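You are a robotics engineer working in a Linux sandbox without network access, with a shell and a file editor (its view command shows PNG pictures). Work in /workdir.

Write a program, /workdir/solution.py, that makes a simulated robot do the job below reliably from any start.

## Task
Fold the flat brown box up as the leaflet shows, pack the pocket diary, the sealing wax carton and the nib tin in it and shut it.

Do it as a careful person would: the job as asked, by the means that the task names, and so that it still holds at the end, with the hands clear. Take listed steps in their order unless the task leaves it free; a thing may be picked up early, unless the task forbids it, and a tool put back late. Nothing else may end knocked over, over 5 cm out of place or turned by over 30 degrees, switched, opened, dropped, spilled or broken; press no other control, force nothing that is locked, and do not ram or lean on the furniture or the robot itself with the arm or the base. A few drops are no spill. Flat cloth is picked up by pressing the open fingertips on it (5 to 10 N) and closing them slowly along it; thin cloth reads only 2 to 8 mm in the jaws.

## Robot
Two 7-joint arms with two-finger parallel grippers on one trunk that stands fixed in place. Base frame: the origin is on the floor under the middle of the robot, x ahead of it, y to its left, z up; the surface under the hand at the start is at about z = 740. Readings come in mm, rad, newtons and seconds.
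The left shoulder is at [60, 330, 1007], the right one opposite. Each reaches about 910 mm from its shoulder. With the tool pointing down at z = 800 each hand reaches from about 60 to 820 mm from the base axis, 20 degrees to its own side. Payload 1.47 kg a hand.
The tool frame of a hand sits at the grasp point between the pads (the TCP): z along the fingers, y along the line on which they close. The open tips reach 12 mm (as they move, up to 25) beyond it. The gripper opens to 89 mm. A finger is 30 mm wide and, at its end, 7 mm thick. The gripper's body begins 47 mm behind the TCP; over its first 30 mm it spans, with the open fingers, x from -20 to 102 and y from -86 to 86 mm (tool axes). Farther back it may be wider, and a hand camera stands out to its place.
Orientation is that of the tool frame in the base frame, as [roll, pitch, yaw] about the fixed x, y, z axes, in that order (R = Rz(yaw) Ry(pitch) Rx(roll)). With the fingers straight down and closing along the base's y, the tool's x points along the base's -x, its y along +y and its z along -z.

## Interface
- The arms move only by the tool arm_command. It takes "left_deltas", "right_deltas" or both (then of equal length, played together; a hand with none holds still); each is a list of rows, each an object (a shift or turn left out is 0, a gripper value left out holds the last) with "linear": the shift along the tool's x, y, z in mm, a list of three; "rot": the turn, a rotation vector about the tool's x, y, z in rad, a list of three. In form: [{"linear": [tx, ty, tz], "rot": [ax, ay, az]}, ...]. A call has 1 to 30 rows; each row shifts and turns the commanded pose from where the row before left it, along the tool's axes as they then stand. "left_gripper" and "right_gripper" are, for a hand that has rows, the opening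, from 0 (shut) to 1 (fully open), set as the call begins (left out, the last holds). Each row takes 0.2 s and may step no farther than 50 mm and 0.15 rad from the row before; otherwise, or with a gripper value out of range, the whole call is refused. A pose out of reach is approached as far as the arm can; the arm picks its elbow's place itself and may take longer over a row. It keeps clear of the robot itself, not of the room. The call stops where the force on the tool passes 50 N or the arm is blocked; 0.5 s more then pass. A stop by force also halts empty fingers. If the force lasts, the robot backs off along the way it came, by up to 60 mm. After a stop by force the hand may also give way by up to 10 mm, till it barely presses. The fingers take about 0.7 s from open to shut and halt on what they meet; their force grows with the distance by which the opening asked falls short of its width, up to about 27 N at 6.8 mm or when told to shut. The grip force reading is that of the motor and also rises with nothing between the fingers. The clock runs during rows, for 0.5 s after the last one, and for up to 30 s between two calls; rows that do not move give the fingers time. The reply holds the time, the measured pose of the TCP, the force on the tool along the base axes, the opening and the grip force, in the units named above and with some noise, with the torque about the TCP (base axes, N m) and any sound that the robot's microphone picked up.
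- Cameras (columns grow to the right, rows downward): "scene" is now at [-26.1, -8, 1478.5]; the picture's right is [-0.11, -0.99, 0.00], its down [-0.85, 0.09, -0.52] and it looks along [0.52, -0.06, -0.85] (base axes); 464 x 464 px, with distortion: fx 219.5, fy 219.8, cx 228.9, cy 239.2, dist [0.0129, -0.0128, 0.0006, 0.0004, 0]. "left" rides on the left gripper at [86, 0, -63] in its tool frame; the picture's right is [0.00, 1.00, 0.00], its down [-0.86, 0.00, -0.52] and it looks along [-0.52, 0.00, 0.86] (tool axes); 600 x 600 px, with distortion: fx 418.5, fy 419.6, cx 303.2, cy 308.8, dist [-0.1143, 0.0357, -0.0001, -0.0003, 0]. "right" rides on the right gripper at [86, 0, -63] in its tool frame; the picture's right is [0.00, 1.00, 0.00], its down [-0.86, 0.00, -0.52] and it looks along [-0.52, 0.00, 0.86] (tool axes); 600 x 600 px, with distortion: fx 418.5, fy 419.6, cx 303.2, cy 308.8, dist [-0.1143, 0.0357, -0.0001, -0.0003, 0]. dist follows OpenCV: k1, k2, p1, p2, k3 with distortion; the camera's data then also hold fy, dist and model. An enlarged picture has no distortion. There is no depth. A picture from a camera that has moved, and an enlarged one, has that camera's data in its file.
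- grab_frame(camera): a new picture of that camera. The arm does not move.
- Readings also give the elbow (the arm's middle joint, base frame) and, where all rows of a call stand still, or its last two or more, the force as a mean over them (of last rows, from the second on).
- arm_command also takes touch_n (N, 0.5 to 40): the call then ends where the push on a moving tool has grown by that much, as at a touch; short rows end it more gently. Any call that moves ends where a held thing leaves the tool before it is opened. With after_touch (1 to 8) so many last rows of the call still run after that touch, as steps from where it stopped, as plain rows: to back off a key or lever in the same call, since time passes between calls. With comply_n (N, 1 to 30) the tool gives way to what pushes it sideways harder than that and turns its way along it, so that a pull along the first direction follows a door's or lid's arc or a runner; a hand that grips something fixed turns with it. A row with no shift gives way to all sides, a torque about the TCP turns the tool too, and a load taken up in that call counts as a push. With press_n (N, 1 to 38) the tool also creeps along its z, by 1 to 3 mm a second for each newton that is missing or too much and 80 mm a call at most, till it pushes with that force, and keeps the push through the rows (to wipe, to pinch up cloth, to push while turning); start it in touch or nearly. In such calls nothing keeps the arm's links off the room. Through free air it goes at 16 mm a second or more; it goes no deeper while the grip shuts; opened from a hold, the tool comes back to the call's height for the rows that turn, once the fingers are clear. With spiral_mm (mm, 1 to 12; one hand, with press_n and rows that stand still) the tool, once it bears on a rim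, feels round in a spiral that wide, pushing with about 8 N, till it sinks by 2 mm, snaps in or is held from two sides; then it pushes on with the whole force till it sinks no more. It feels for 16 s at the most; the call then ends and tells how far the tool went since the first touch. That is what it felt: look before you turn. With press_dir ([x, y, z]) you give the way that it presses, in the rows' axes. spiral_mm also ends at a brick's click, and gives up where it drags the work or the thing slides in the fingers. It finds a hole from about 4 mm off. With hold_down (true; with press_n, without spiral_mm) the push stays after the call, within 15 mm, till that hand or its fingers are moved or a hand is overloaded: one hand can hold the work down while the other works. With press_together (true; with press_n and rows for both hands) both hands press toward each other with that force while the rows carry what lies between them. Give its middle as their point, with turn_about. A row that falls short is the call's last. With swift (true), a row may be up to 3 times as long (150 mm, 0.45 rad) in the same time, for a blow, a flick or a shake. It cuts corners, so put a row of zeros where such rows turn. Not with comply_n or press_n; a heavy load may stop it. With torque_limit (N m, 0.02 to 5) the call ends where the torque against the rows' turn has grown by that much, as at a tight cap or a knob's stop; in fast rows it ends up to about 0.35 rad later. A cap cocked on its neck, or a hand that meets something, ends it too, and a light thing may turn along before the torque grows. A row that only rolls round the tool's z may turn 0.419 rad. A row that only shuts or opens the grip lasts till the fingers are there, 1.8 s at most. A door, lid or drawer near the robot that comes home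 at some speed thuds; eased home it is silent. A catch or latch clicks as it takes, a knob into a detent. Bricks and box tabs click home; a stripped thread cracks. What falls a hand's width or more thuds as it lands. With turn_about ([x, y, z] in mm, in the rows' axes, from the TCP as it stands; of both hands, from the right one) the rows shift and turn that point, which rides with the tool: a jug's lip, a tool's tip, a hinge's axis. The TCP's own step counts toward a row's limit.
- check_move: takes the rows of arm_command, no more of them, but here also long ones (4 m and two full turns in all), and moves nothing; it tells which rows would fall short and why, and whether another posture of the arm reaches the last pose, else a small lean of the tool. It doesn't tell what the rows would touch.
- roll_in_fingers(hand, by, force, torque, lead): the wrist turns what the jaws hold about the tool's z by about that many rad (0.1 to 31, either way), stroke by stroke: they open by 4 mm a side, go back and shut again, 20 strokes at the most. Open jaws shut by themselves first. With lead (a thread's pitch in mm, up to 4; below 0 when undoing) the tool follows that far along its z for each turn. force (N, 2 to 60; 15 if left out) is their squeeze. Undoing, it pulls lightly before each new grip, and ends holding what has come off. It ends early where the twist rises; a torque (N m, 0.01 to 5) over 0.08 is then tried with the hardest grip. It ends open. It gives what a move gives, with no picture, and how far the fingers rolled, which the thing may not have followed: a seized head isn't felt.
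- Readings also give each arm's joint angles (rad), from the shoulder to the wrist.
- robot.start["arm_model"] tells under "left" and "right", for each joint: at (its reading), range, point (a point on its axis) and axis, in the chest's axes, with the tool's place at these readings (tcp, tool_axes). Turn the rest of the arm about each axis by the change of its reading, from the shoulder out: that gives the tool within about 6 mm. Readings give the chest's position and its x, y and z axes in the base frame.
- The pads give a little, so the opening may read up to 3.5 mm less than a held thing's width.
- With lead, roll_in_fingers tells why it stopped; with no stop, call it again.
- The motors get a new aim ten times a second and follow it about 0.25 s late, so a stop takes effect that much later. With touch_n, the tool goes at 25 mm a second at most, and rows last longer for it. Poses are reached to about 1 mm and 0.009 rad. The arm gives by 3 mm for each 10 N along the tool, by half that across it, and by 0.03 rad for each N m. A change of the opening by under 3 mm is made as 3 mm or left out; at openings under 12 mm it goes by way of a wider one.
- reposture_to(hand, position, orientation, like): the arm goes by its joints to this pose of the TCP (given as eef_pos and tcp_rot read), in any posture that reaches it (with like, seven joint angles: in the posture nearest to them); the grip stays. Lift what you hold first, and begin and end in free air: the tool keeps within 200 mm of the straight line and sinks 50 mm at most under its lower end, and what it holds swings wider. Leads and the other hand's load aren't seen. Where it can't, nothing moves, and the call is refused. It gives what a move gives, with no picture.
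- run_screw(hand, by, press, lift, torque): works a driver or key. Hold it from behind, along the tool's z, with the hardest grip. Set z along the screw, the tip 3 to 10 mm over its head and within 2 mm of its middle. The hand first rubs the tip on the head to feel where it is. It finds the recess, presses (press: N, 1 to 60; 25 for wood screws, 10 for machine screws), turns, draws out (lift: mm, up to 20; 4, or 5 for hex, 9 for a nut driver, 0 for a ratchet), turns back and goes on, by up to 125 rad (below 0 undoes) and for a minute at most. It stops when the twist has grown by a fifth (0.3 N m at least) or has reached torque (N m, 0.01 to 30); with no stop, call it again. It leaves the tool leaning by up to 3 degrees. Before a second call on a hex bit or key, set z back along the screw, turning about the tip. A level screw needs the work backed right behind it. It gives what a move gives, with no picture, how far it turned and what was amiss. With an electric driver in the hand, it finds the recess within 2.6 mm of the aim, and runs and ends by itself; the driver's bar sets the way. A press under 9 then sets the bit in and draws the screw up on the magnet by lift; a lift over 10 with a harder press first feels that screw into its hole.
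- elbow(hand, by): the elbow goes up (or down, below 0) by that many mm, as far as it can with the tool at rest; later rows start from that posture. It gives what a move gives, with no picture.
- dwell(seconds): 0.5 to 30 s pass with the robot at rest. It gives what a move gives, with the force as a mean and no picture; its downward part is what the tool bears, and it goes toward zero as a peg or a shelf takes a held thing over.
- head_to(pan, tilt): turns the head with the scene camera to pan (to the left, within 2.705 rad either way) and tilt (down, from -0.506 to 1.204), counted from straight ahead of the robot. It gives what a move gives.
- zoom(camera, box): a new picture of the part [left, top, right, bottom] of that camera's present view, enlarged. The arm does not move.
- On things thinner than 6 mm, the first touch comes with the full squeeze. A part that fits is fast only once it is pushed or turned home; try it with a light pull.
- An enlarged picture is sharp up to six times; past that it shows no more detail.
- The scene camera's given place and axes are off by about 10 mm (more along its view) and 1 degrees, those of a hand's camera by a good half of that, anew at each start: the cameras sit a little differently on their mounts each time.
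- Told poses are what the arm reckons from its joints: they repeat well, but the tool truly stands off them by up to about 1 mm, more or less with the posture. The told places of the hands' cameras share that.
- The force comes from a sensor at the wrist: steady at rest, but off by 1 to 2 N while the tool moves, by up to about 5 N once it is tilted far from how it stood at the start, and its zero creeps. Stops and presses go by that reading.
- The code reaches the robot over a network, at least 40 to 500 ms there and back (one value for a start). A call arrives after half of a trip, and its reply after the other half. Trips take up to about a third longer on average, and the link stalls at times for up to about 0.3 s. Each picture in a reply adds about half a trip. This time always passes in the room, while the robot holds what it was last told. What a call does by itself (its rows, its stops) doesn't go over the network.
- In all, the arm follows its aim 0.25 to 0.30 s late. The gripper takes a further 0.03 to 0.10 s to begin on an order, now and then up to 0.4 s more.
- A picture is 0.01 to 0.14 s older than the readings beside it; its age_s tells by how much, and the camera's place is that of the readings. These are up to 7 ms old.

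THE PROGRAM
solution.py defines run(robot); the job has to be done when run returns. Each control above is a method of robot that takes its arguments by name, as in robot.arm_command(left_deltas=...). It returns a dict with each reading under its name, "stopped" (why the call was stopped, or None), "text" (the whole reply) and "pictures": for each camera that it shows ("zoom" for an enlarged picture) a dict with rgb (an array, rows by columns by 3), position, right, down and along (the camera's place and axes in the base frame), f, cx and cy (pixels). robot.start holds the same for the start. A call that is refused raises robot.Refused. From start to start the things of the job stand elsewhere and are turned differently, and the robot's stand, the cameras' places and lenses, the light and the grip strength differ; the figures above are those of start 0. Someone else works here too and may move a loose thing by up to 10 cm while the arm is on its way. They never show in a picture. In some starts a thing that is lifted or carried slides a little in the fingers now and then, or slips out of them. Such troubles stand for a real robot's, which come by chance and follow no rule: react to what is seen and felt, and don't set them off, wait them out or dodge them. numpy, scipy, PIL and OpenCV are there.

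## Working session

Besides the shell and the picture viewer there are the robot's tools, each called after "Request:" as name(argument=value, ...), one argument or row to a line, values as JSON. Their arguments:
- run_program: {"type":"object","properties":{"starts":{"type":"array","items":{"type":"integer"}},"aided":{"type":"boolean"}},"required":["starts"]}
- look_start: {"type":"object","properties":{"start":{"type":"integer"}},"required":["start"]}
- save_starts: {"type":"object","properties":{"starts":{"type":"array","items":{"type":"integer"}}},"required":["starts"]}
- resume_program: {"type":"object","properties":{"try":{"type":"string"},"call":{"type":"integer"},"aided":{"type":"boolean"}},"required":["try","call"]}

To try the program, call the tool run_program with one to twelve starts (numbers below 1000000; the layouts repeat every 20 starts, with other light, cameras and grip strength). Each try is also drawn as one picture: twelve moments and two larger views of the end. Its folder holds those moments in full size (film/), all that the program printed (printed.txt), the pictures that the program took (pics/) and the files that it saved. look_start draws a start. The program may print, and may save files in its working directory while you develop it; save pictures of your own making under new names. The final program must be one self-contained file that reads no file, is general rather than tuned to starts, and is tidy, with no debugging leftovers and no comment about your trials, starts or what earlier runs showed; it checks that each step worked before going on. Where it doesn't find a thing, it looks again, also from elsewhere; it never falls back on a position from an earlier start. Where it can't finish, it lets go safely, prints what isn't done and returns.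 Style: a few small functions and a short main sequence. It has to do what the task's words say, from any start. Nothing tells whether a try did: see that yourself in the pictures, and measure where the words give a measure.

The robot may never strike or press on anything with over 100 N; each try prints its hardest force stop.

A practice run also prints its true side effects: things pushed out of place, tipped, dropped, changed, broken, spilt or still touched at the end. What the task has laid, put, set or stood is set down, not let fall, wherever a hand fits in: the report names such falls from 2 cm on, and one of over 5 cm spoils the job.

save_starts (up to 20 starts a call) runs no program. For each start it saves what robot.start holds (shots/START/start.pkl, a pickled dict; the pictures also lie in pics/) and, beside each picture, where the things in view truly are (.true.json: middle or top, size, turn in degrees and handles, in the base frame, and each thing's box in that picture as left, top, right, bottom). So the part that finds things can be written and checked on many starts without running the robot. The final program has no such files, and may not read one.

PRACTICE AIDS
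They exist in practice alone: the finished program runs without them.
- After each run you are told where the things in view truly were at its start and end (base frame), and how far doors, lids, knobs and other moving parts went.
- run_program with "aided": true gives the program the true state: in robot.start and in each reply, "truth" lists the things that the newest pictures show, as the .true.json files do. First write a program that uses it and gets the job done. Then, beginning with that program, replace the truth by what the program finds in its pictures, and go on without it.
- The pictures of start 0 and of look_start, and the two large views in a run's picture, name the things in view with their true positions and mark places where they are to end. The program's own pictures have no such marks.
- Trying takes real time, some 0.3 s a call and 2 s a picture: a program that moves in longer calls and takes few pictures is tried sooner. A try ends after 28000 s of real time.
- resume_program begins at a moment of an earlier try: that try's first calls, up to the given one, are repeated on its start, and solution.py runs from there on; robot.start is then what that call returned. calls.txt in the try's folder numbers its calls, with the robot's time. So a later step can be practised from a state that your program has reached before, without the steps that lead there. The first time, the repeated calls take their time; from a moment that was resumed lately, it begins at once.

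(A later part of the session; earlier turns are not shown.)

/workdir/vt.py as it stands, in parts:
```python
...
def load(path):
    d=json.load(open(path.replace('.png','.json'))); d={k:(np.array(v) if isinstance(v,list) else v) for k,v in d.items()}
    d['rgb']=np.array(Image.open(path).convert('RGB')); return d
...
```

```bash
cd /workdir && ls && cat base.py && echo ------- && cat body.py && ls runs
```

```text
base.py
body.py
mont.py
pics
runs
shots
show_truth.py
solution.py
start0
vt.py
import numpy as np, cv2, pickle, json
from scipy.spatial.transform import Rotation as Rot
from PIL import Image
np.set_printoptions(precision=1,suppress=True)
def unit(v):
    v=np.asarray(v,float); return v/np.linalg.norm(v)
def rz(a): return Rot.from_euler('z',a,degrees=True).as_matrix()
def sind(a): return np.sin(np.radians(a))
def cosd(a): return np.cos(np.radians(a))
DOWN=np.diag([1.,-1,-1])
def attitude(yaw,lx,ly):
    return Rot.from_rotvec([-ly,lx,0],degrees=True).as_matrix()@rz(yaw)@DOWN
SH={'left side':'Sf','right side':'Sn','front wall':'F','wall top':'T','inner wall':'I','back wall':'B','lid':'L','lid flap':'Fl','left lid wing':'Wf','right lid wing':'Wn','left front ear':'Eff','right front ear':'Efn','left back ear':'Ebf','right back ear':'Ebn'}
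def tip(w,side=0,dy=0,dz=0):
    return np.array([0,side*(w/2+dy),np.sqrt(55**2-(w/2-8.9)**2)-54.3+dz])
class Bot:
    TIP=24.4
    def __init__(s,robot):
        s.r=robot; s.last=robot.start; s.o=None; s.sp=None; s.show=['left','right']
        s.cmd={h:s.meas(h) for h in('left','right')}
    def meas(s,h):
        R=Rot.from_euler('xyz',s.last[h+'_tcp_rot']).as_matrix()
        p=np.array(s.last[h+'_eef_pos'],float)+R[:,2]*s.TIP
        up=-R[:,2]; ang=np.degrees(np.arccos(np.clip(up[2],-1,1))); l=up[:2]/max(np.hypot(*up[:2]),1e-9)*ang
        x=(attitude(0,*l)@DOWN).T@R[:,0]; yaw=np.degrees(np.arctan2(x[1],x[0]))
        q=np.degrees(s.last[h+'_joint angles']); d=p[:2]-[60,330 if h=='left' else -330]; az=np.degrees(np.arctan2(d[1],d[0]))
        guess=(360+az+q[6]+q[4]*0.5) if h=='left' else (az-q[6]-q[4]*0.5)
        if hasattr(s,'cmd'): guess=s.cmd[h][3]
        yaw+=360*round((guess-yaw)/360)
        return np.r_[p,yaw,l]
    def truebox(s,r=None):
        T={t['name']:t for t in (r or s.last)['truth']}
        b=T['flat brown box']; yaw=(b['yaw'])%360-180
        ys=[]
        for n,sg in(('front wall',1),('back wall',-1)):
            t=T.get('flat brown box '+n)
            if t: ys.append(np.degrees(np.arctan2(sg*t['axis'][1],sg*t['axis'][0])))
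        if ys: yaw=(np.mean(ys)+yaw)/2
        s.setbox(b['centre'][0],b['centre'][1],yaw)
    def setbox(s,x,y,yaw):
        s.o=np.array([x,y,740.]); s.yaw=yaw; s.R=rz(yaw)
    def W(s,p,yaw,lean=(0,0),off=(0,0,0)):
        a=np.r_[yaw+s.yaw, s.R[:2,:2]@np.asarray(lean,float)]
        return np.r_[s.o+s.R@np.asarray(p,float)-attitude(*a)@np.asarray(off,float), a]
    def pt(s,h,off):
        m=s.meas(h); return s.R.T@(m[:3]+attitude(*m[3:])@np.asarray(off,float)-s.o)
    def loc(s,h): return s.R.T@(s.meas(h)[:3]-s.o)
    def force(s,h): return s.R.T@np.array(s.last[h+'_wrist_force'])
    def state(s,tag=''):
        out=[]
        for t in s.last.get('truth',[]):
            n=t['name']
            if n=='flat brown box': out.insert(0,f"box{s.R.T@(np.array(t['centre'])-s.o)} y{t['yaw']:.0f} t{t['tilt']}")
            elif 'now' in t and abs(t['now'])>0.5: out.append(f"{SH[n[15:]]}={t['now']:.0f}")
        snd=[l for l in s.last['text'].split('\n') if 'sound' in l or 'hear' in l]
        print(f"{tag}",*[f"{h[0].upper()}{s.loc(h)}F{s.force(h)}w{s.last[h+'_width']}g{s.last[h+'_gripper_force']:.0f}" for h in s.show],' '.join(out[:1]+sorted(out[1:])),*snd)
    def poses(s,h,path,step=40,turn=7.5):
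        a=s.cmd[h]; out=[]
        for b in path:
            d=b-a
            n=int(max(1,np.ceil(np.linalg.norm(d[:3])/step),np.ceil((abs(d[3])+np.hypot(*d[4:]))/turn)))
            out+=[a+d*(i+1)/n for i in range(n)]; a=b
        return out
    def rows(s,a,poses):
        out=[]
        for b in poses:
            A,B=attitude(*a[3:]),attitude(*b[3:])
            out.append({'linear':(A.T@(b[:3]-a[:3]-(B[:,2]-A[:,2])*s.TIP)).tolist(),'rot':Rot.from_matrix(A.T@B).as_rotvec().tolist()}); a=b
        return out
    def go(s,h,path,grip=None,step=40,**kw):
        return s.both({h:s.poses(h,path,step)},{h:grip},**kw)
    def go2(s,L,R,step=40,gl=None,gr=None,**kw):
        return s.both({'left':s.poses('left',L,step),'right':s.poses('right',R,step)},{'left':gl,'right':gr},**kw)
    def both(s,P,grip,**kw):
        n=max(map(len,P.values())); P={h:p+[p[-1]]*(n-len(p)) for h,p in P.items()}
        for i in range(0,n,30):
            a={}
            for h in P:
                a[h+'_deltas']=s.rows(s.cmd[h],P[h][i:i+30])
                if grip.get(h) is not None: a[h+'_gripper']=grip[h]
            s.last=s.r.arm_command(**a,**kw)
            for h in P:
                s.cmd[h]=P[h][i:i+30][-1]
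                m=s.meas(h); err=np.linalg.norm(m[:3]-s.cmd[h][:3]); ea=np.abs(m[3:]-s.cmd[h][3:]).max()
                if s.last['stopped'] or 'press_n' in kw or 'comply_n' in kw: s.cmd[h]=m
                elif (err>5 or ea>3) and np.linalg.norm(s.last[h+'_wrist_force'])<3:
                    print('SHORT',h,m-s.cmd[h],s.last[h+'_joint angles'],[l for l in s.last['text'].split('\n') if not l.split(':')[0] in s.last]); s.cmd[h]=m
            if s.last['stopped']:
                if 'touch_n' not in kw or 'changed by as much' not in s.last['stopped']: print('STOP',s.last['stopped'])
                break
        return s.last
    def look(s,tag='',at=(0,-30,30),w=230):
        if s.sp is None: s.sp=s.r.start['pictures'].get('scene') or s.r.grab_frame(camera='scene')['pictures']['scene']
        pic=s.sp
        d=s.o+s.R@np.array(at)-pic['position']; z=d@pic['along']
        u,v=pic['cx']+pic['f']*(d@pic['right'])/z,pic['cy']+pic['f']*(d@pic['down'])/z
        w=w*pic['f']/z
        r=s.r.zoom(camera='scene',box=[int(u-w),int(v-w),int(u+w),int(v+w)])
        s.last=dict(s.last,truth=r.get('truth',[])); s.state(tag)
        return r
    def hold(s,h,p,yaw,lean,n=20,z0=12):
        s.go(h,[s.W((p[0],p[1],z0),yaw,lean)])
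        s.go(h,[s.W((p[0],p[1],-20),yaw,lean)],touch_n=3,step=2)
        for f in ([n] if n<=20 else [n*0.6,n]):
            s.go(h,[s.cmd[h]]*4,press_n=f,hold_down=True,press_dir=(attitude(*s.cmd[h][3:]).T@[0,0,-1]).tolist())
    def ang(s,n):
        for t in s.last['truth']:
            if SH.get(t['name'][15:])==n: return t['now']
-------
def down(b,h,a=None):
    return (attitude(*(b.cmd[h] if a is None else a)[3:]).T@[0,0,-1]).tolist()
def run(robot):
    b=Bot(robot); b.truebox(); b.show=['right']
    W=b.W; h='right'
    yaw=90; w=80; Y=0
    b.go(h,[W((-140,Y,100),yaw,(-2,0),tip(w,-1))],grip=w/88.8)
    b.go(h,[W((-138,Y,8),yaw,(-2,0),tip(w,-1))])
    b.go(h,[W((-138,Y,-8),yaw,(-2,0),tip(w,-1))],touch_n=3,step=2); b.state('touch')
    b.go(h,[b.cmd[h]]*3,press_n=6,grip=75/88.8); b.state('close')
    for f in (20,34):
        b.go(h,[b.cmd[h]]*3,press_n=f); b.state('press')
    b.go(h,[b.cmd[h]]*3,press_n=34,grip=0); b.state('squeeze')
    phi=-2
    for th in (10,20,30,40,50):
        w=b.last['right_width']; A=b.pt(h,tip(w,1)); print('    ',b.pt(h,tip(w,-1)),A)
        a=w-44 if th==10 else a
        d=np.array([a+44*cosd(th),44*sind(th)]); phi1=np.degrees(np.arctan2(d[1],d[0]))-2
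        b.go(h,[W(A,yaw,(p,0),tip(w,1)) for p in np.linspace(phi,phi1,4)[1:]],press_n=34,press_dir=down(b,h)); b.state(f'th{th} {np.hypot(*d):.1f}'); phi=phi1
    b.look('end')
    b.go(h,[W(A+[0,0,5],yaw,(phi,0),tip(89,1))]*3,grip=1); b.look('open')
002_start0
003_start0
004_start0
005_start0
006_start0
007_start0
008_start0
009_start0
010_start0
011_start0
012_start0
013_start0
014_start0
015_start0
```

View /workdir/start0/pics/000_scene.png

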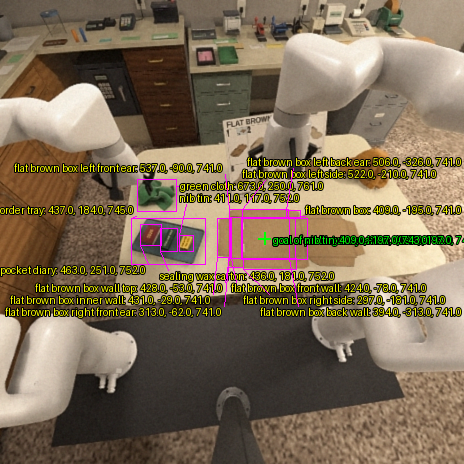

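```bash
cd /workdir && ls pics runs/013_start0 runs/013_start0/film && cat runs/013_start0/printed.txt && python3 -c "
import json
d=json.load(open('shots/0/pics/000_scene.true.json'))
for t in (d if isinstance(d,list) else d.get('things',d)): print(t)
"
```

```text
pics:
grip.png
leaf_r.png
m.png
ortho006.png
ortho008.png
scenes0.png
scenes1.png

runs/013_start0:
calls.txt
film
film.png
pics
printed.txt
solution.py

runs/013_start0/film:
00_0s.png
01_7s.png
02_20s.png
03_26s.png
04_32s.png
05_46s.png
06_52s.png
07_64s.png
08_70s.png
09_77s.png
10_87s.png
11_88s.png
hold t=15.1 L[-151.2   20.4  149.7]F[ 0.1 -0.1 -0.4] R[11.6 -9.4 -6.2]F[-9.6 -5.3 29.1] box[1.  0.1 1. ] y173 t0
table t=19.8 L[-123.4   10.2    0.7]F[-0.2 -0.   0. ] R[12.1 -9.1 -6.1]F[-8.8 -4.6 28.4] box[2.  0.3 1. ] y173 t0
down t=21.6 L[-121.7   10.     0.7]F[-0.3 -0.3  1.1] R[12.3 -9.  -6.1]F[-8.3 -4.4 28.4] box[2.  0.3 1. ] y173 t0
edge t=24.8 L[-109.9   10.4    0.9]F[-0.1 -0.1  0.8] R[12.5 -8.9 -6.1]F[-8.6 -3.8 30.2] box[2.  0.3 1. ] y173 t0
push t=26.5 L[-106.1    9.9    0.5]F[-8.5  3.4  4.4] R[14.9 -8.6 -6.8]F[-5.9 -3.9 30.9] box[5.  0.6 1. ] y173 t0
STOP stopped in row 3 (left hand): the held thing left the tool; the commanded pose is now the measured one
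a5 t=28.5 L[-106.5    9.9    1.5]F[-0.8  0.2 -0.1] R[15.3 -8.4 -6.8]F[-5.1 -3.5 30.1] box[5.  0.6 1. ] y173 t0 Sn=2
a10 t=30.8 L[-104.9   10.8    6.1]F[-6.6  0.3 -2.5] R[15.8 -8.2 -6.8]F[-4.  -3.2 29.3] box[6.  0.8 1. ] y172 t0 Sn=7
a15 t=32.3 L[-99.   10.2  13. ]F[ 0.3 -0.2  0. ] R[16.1 -8.3 -6.8]F[-3.8 -3.2 29.5] box[6.  0.8 1. ] y172 t0
a20 t=33.7 L[-97.8  11.2  16.5]F[-0.1 -0.1 -0.4] R[16.1 -8.3 -6.8]F[-3.5 -3.1 29.1] box[6.  0.8 1. ] y172 t0
a25 t=35.3 L[-96.6  10.4  20.2]F[-0.   0.2 -0.2] R[16.2 -8.3 -6.8]F[-3.7 -3.2 29.2] box[6.  0.8 1. ] y172 t0
table t=39.4 L[-121.9   10.4    1. ]F[-0.1  0.1 -0.1] R[16.2 -8.3 -6.8]F[-3.4 -3.3 29. ] box[6.  0.8 1. ] y172 t0
down t=40.4 L[-121.8   10.3    1. ]F[-0.   0.1 -0.2] R[16.3 -8.2 -6.8]F[-3.3 -3.1 28.9] box[6.  0.8 1. ] y172 t0
edge t=44.2 L[-105.9   10.     0.8]F[-0.4 -0.1 -0.3] R[16.3 -8.2 -6.8]F[-3.3 -3.1 28.9] box[6.9 0.9 1. ] y172 t0
push t=45.8 L[-101.6    9.5    0.2]F[-13.6   4.3   5.3] R[18.4 -8.4 -7.2]F[ 0.7 -4.1 28.6] box[8.9 1.1 1. ] y172 t0
STOP stopped in row 3 (left hand): the held thing left the tool; the commanded pose is now the measured one
a5 t=47.9 L[-102.8    9.5    1.6]F[-1.3  0.1 -0.1] R[18.7 -8.3 -7.2]F[ 0.3 -4.  29.7] box[8.9 1.1 1. ] y172 t0 Sn=1
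a10 t=50.6 L[-100.5    9.7    4.6]F[-13.2   2.3  -1.2] R[19.4 -8.3 -6.9]F[ 1.5 -3.9 29.2] box[9.9 1.3 1. ] y172 t0 Sn=6
a15 t=52.1 L[-99.7   9.8   7.9]F[-12.2   1.8  -2.2] R[19.6 -8.3 -6.9]F[ 2.2 -3.8 28.6] box[9.9 1.3 1. ] y172 t0 Sn=10
a20 t=53.5 L[-98.8   9.8  11.3]F[-12.    1.2  -3.1] R[19.9 -8.2 -6.9]F[ 2.8 -3.6 28.2] box[10.9  1.4  1. ] y172 t0 Sn=15
a25 t=55.1 L[-96.7  10.1  15.9]F[-12.9   1.8  -1.9] R[20.1 -8.2 -7.3]F[ 1.2 -4.1 30.8] box[10.9  1.4  1. ] y172 t0 Sn=21
a30 t=56.5 L[-88.3  10.2  22.4]F[ 0.2 -0.1 -0.1] R[20.2 -8.2 -7.3]F[ 1.  -4.  31.4] box[10.9  1.4  1. ] y172 t0 Sn=4
a45 t=58.1 L[-86.3  10.2  29.7]F[0.1 0.1 0. ] R[20.2 -8.2 -7.3]F[ 0.9 -4.  31.5] box[10.9  1.4  1. ] y172 t0 Sn=4
a60 t=59.6 L[-82.2  10.2  33.7]F[-0.4 -0.1 -0.6] R[20.2 -8.2 -7.3]F[ 0.8 -3.9 31.6] box[10.9  1.4  1. ] y172 t0 Sn=4
60 t=59.6 L[-82.2  10.2  33.7]F[-0.4 -0.1 -0.6] R[20.2 -8.2 -7.3]F[ 0.8 -3.9 31.6] box[10.9  1.4  1. ] y172 t0 Sn=4
d-20 t=62.8 L[-80.5  10.5  30.9]F[ 0.2  0.2 -0.3] R[20.2 -8.2 -7.3]F[ 0.7 -3.9 31.7] box[10.9  1.4  1. ] y172 t0 Sn=4
   back t=64.1 L[-100.2   10.5   28.3]F[-0.   0.1 -0.2] R[20.2 -8.1 -7.3]F[ 1.  -4.  31.1] box[10.9  1.4  1. ] y172 t0 Sn=4
d-10 t=66.3 L[-72.1   9.9  27.8]F[-2.9 -0.2 -0.7] R[20.1 -8.2 -7.2]F[ 2.1 -3.6 31.1] box[10.9  1.4  1. ] y172 t0 Sn=4
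   back t=67.8 L[-100.3   10.6   25.9]F[0.2 0.3 0.2] R[20.2 -8.1 -7.3]F[ 0.8 -4.  31.1] box[10.9  1.4  1. ] y172 t0 Sn=4
d0 t=70.3 L[-66.5   9.5  23.6]F[-6.2  0.4 -1.1] R[20.  -8.4 -7. ]F[ 3.  -3.6 30.9] box[10.9  1.4  1. ] y172 t0 Sn=4
   back t=71.9 L[-102.4   10.2   22.5]F[-0.2  0.1 -0.3] R[20.2 -8.1 -7.3]F[ 1.  -3.9 31.1] box[10.9  1.4  1. ] y172 t0 Sn=4
d10 t=74.8 L[-65.8   9.2  22.4]F[-5.3  0.5 -0.8] R[20.1 -8.2 -7.1]F[ 2.7 -3.5 31.1] box[10.9  1.4  1. ] y172 t0 Sn=4
SHORT left [-10.4   1.1   0.4   0.1  -0.1   0.1] [1.222, 0.51, -0.089, 1.92, -0.003, 0.684, -0.546] []
   back t=76.6 L[-112.3    9.8   21.2]F[-0.1 -0.5 -0.1] R[20.2 -8.  -7.3]F[ 0.8 -3.7 31.1] box[10.9  1.4  1. ] y172 t0 Sn=4
d17 t=79.7 L[-64.4   9.5  19.1]F[-3.   0.2 -0.9] R[20.1 -8.4 -7.2]F[ 2.8 -2.4 28.6] box[10.9  1.4  1. ] y172 t0 Sn=4
SHORT left [-17.8   2.7  -1.2   0.1  -0.1   0.1] [1.243, 0.506, -0.098, 1.941, 0.003, 0.668, -0.539] []
   back t=81.7 L[-119.9   10.5   16.6]F[-0.   0.1 -0.2] R[20.2 -8.4 -7.3]F[ 1.4 -2.9 28.8] box[10.9  1.4  1. ] y172 t0 Sn=4
SHORT left [-25.5   3.   -0.6   0.   -0.2   0.1] [1.154, 0.592, -0.094, 1.794, 0.01, 0.723, -0.628] []
d24 t=85.2 L[-63.5   9.8  17.2]F[-2.5  0.1 -0.4] R[20.2 -8.4 -7.2]F[ 2.7 -2.6 28.6] box[10.9  1.4  1. ] y172 t0 Sn=4
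   back t=86.9 L[-101.6   10.6   15.4]F[ 0.1  0.  -0.3] R[20.2 -8.3 -7.3]F[ 1.3 -2.9 28.9] box[10.9  1.4  1. ] y172 t0 Sn=4
end t=86.9 L[-101.6   10.6   15.4]F[ 0.1  0.  -0.3] R[20.2 -8.3 -7.3]F[ 1.3 -2.9 28.9] box[10.9  1.4  1. ] y172 t0 Sn=4
{'name': 'flat brown box', 'centre': [409.0, -195.0, 741.0], 'size': [183.0, 193.0, 3.0], 'yaw': 173.0, 'tilt': 0, 'foot_top_z': [740.0, 743.0], 'box': [241, 217, 295, 259]}
{'name': 'pocket diary', 'centre': [463.0, 251.0, 752.0], 'size': [78.0, 52.0, 17.0], 'yaw': -21.0, 'tilt': 0, 'foot_top_z': [744.0, 761.0], 'box': [140, 224, 161, 245]}
{'name': 'flat brown box inside', 'top': [409.0, -197.0, 743.0], 'size': [156.0, 156.0], 'yaw': 173.0}
{'name': 'sealing wax carton', 'centre': [436.0, 181.0, 752.0], 'size': [90.0, 30.0, 17.0], 'yaw': -21.0, 'tilt': 0, 'foot_top_z': [744.0, 761.0], 'box': [160, 228, 177, 251]}
{'name': 'nib tin', 'centre': [411.0, 117.0, 752.0], 'size': [56.0, 36.0, 17.0], 'yaw': -21.0, 'tilt': 0, 'foot_top_z': [744.0, 761.0], 'box': [179, 235, 193, 251]}
{'name': 'order tray', 'centre': [437.0, 184.0, 745.0], 'size': [150.0, 250.0, 10.0], 'yaw': -21.0, 'tilt': 0, 'foot_top_z': [740.0, 750.0], 'box': [131, 218, 205, 264]}
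{'name': 'green cloth', 'centre': [673.0, 250.0, 761.0], 'corners': [[708.0, 166.0, 763.0], [767.0, 300.0, 744.0], [621.0, 315.0, 752.0], [581.0, 206.0, 743.0]], 'top_z': 795.0, 'own_corners': [[708.0, 166.0, 763.0], [581.0, 206.0, 743.0], [641.0, 226.0, 783.0], [766.0, 237.0, 741.0]], 'lies_open': 0.3, 'box': [137, 179, 176, 211]}
{'name': 'flat brown box left side', 'centre': [522.0, -210.0, 741.0], 'moves': 'turns', 'axis': [-0.13, -0.99, 0.0], 'pivot': [500.0, -207.0, 741.0], 'now': 0.0, 'shut_open': [90.0, 0.0], 'box': [242, 209, 288, 218]}
{'name': 'flat brown box front wall', 'centre': [424.0, -78.0, 741.0], 'moves': 'turns', 'axis': [0.99, -0.13, 0.0], 'pivot': [422.0, -100.0, 741.0], 'now': -0.0, 'shut_open': [90.0, 0.0], 'box': [231, 217, 242, 258]}
{'name': 'flat brown box right side', 'centre': [297.0, -181.0, 741.0], 'moves': 'turns', 'axis': [0.13, 0.99, 0.0], 'pivot': [319.0, -184.0, 741.0], 'now': 0.0, 'shut_open': [90.0, 0.0], 'box': [243, 258, 296, 269]}
{'name': 'flat brown box back wall', 'centre': [394.0, -313.0, 741.0], 'moves': 'turns', 'axis': [-0.99, 0.13, 0.0], 'pivot': [397.0, -291.0, 741.0], 'now': -0.0, 'shut_open': [90.0, 0.0], 'box': [289, 218, 307, 259]}
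{'name': 'flat brown box wall top', 'centre': [428.0, -53.0, 741.0], 'moves': 'turns', 'axis': [0.99, -0.13, 0.0], 'pivot': [427.0, -57.0, 741.0], 'now': 0.0, 'shut_open': [90.0, 0.0], 'box': [229, 218, 231, 257]}
{'name': 'flat brown box left front ear', 'centre': [537.0, -90.0, 741.0], 'handles': [[531.0, -69.0, 741.0]], 'moves': 'turns', 'axis': [0.99, -0.13, 0.0], 'pivot': [534.0, -117.0, 741.0], 'now': -0.0, 'shut_open': [90.0, 0.0], 'box': [229, 209, 242, 217]}
{'name': 'flat brown box inner wall', 'centre': [431.0, -29.0, 741.0], 'handles': [[432.0, -16.0, 741.0]], 'moves': 'turns', 'axis': [0.99, -0.13, 0.0], 'pivot': [428.0, -50.0, 741.0], 'now': 0.0, 'shut_open': [90.0, 0.0], 'box': [217, 218, 230, 257]}
{'name': 'flat brown box left back ear', 'centre': [506.0, -326.0, 741.0], 'handles': [[495.0, -343.0, 741.0]], 'moves': 'turns', 'axis': [-0.99, 0.13, 0.0], 'pivot': [510.0, -302.0, 741.0], 'now': 0.0, 'shut_open': [90.0, 0.0], 'box': [286, 210, 300, 217]}
{'name': 'flat brown box right front ear', 'centre': [313.0, -62.0, 741.0], 'handles': [[319.0, -41.0, 741.0]], 'moves': 'turns', 'axis': [0.99, -0.13, 0.0], 'pivot': [308.0, -88.0, 741.0], 'now': -0.0, 'shut_open': [90.0, 0.0], 'box': [228, 258, 243, 267]}
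```

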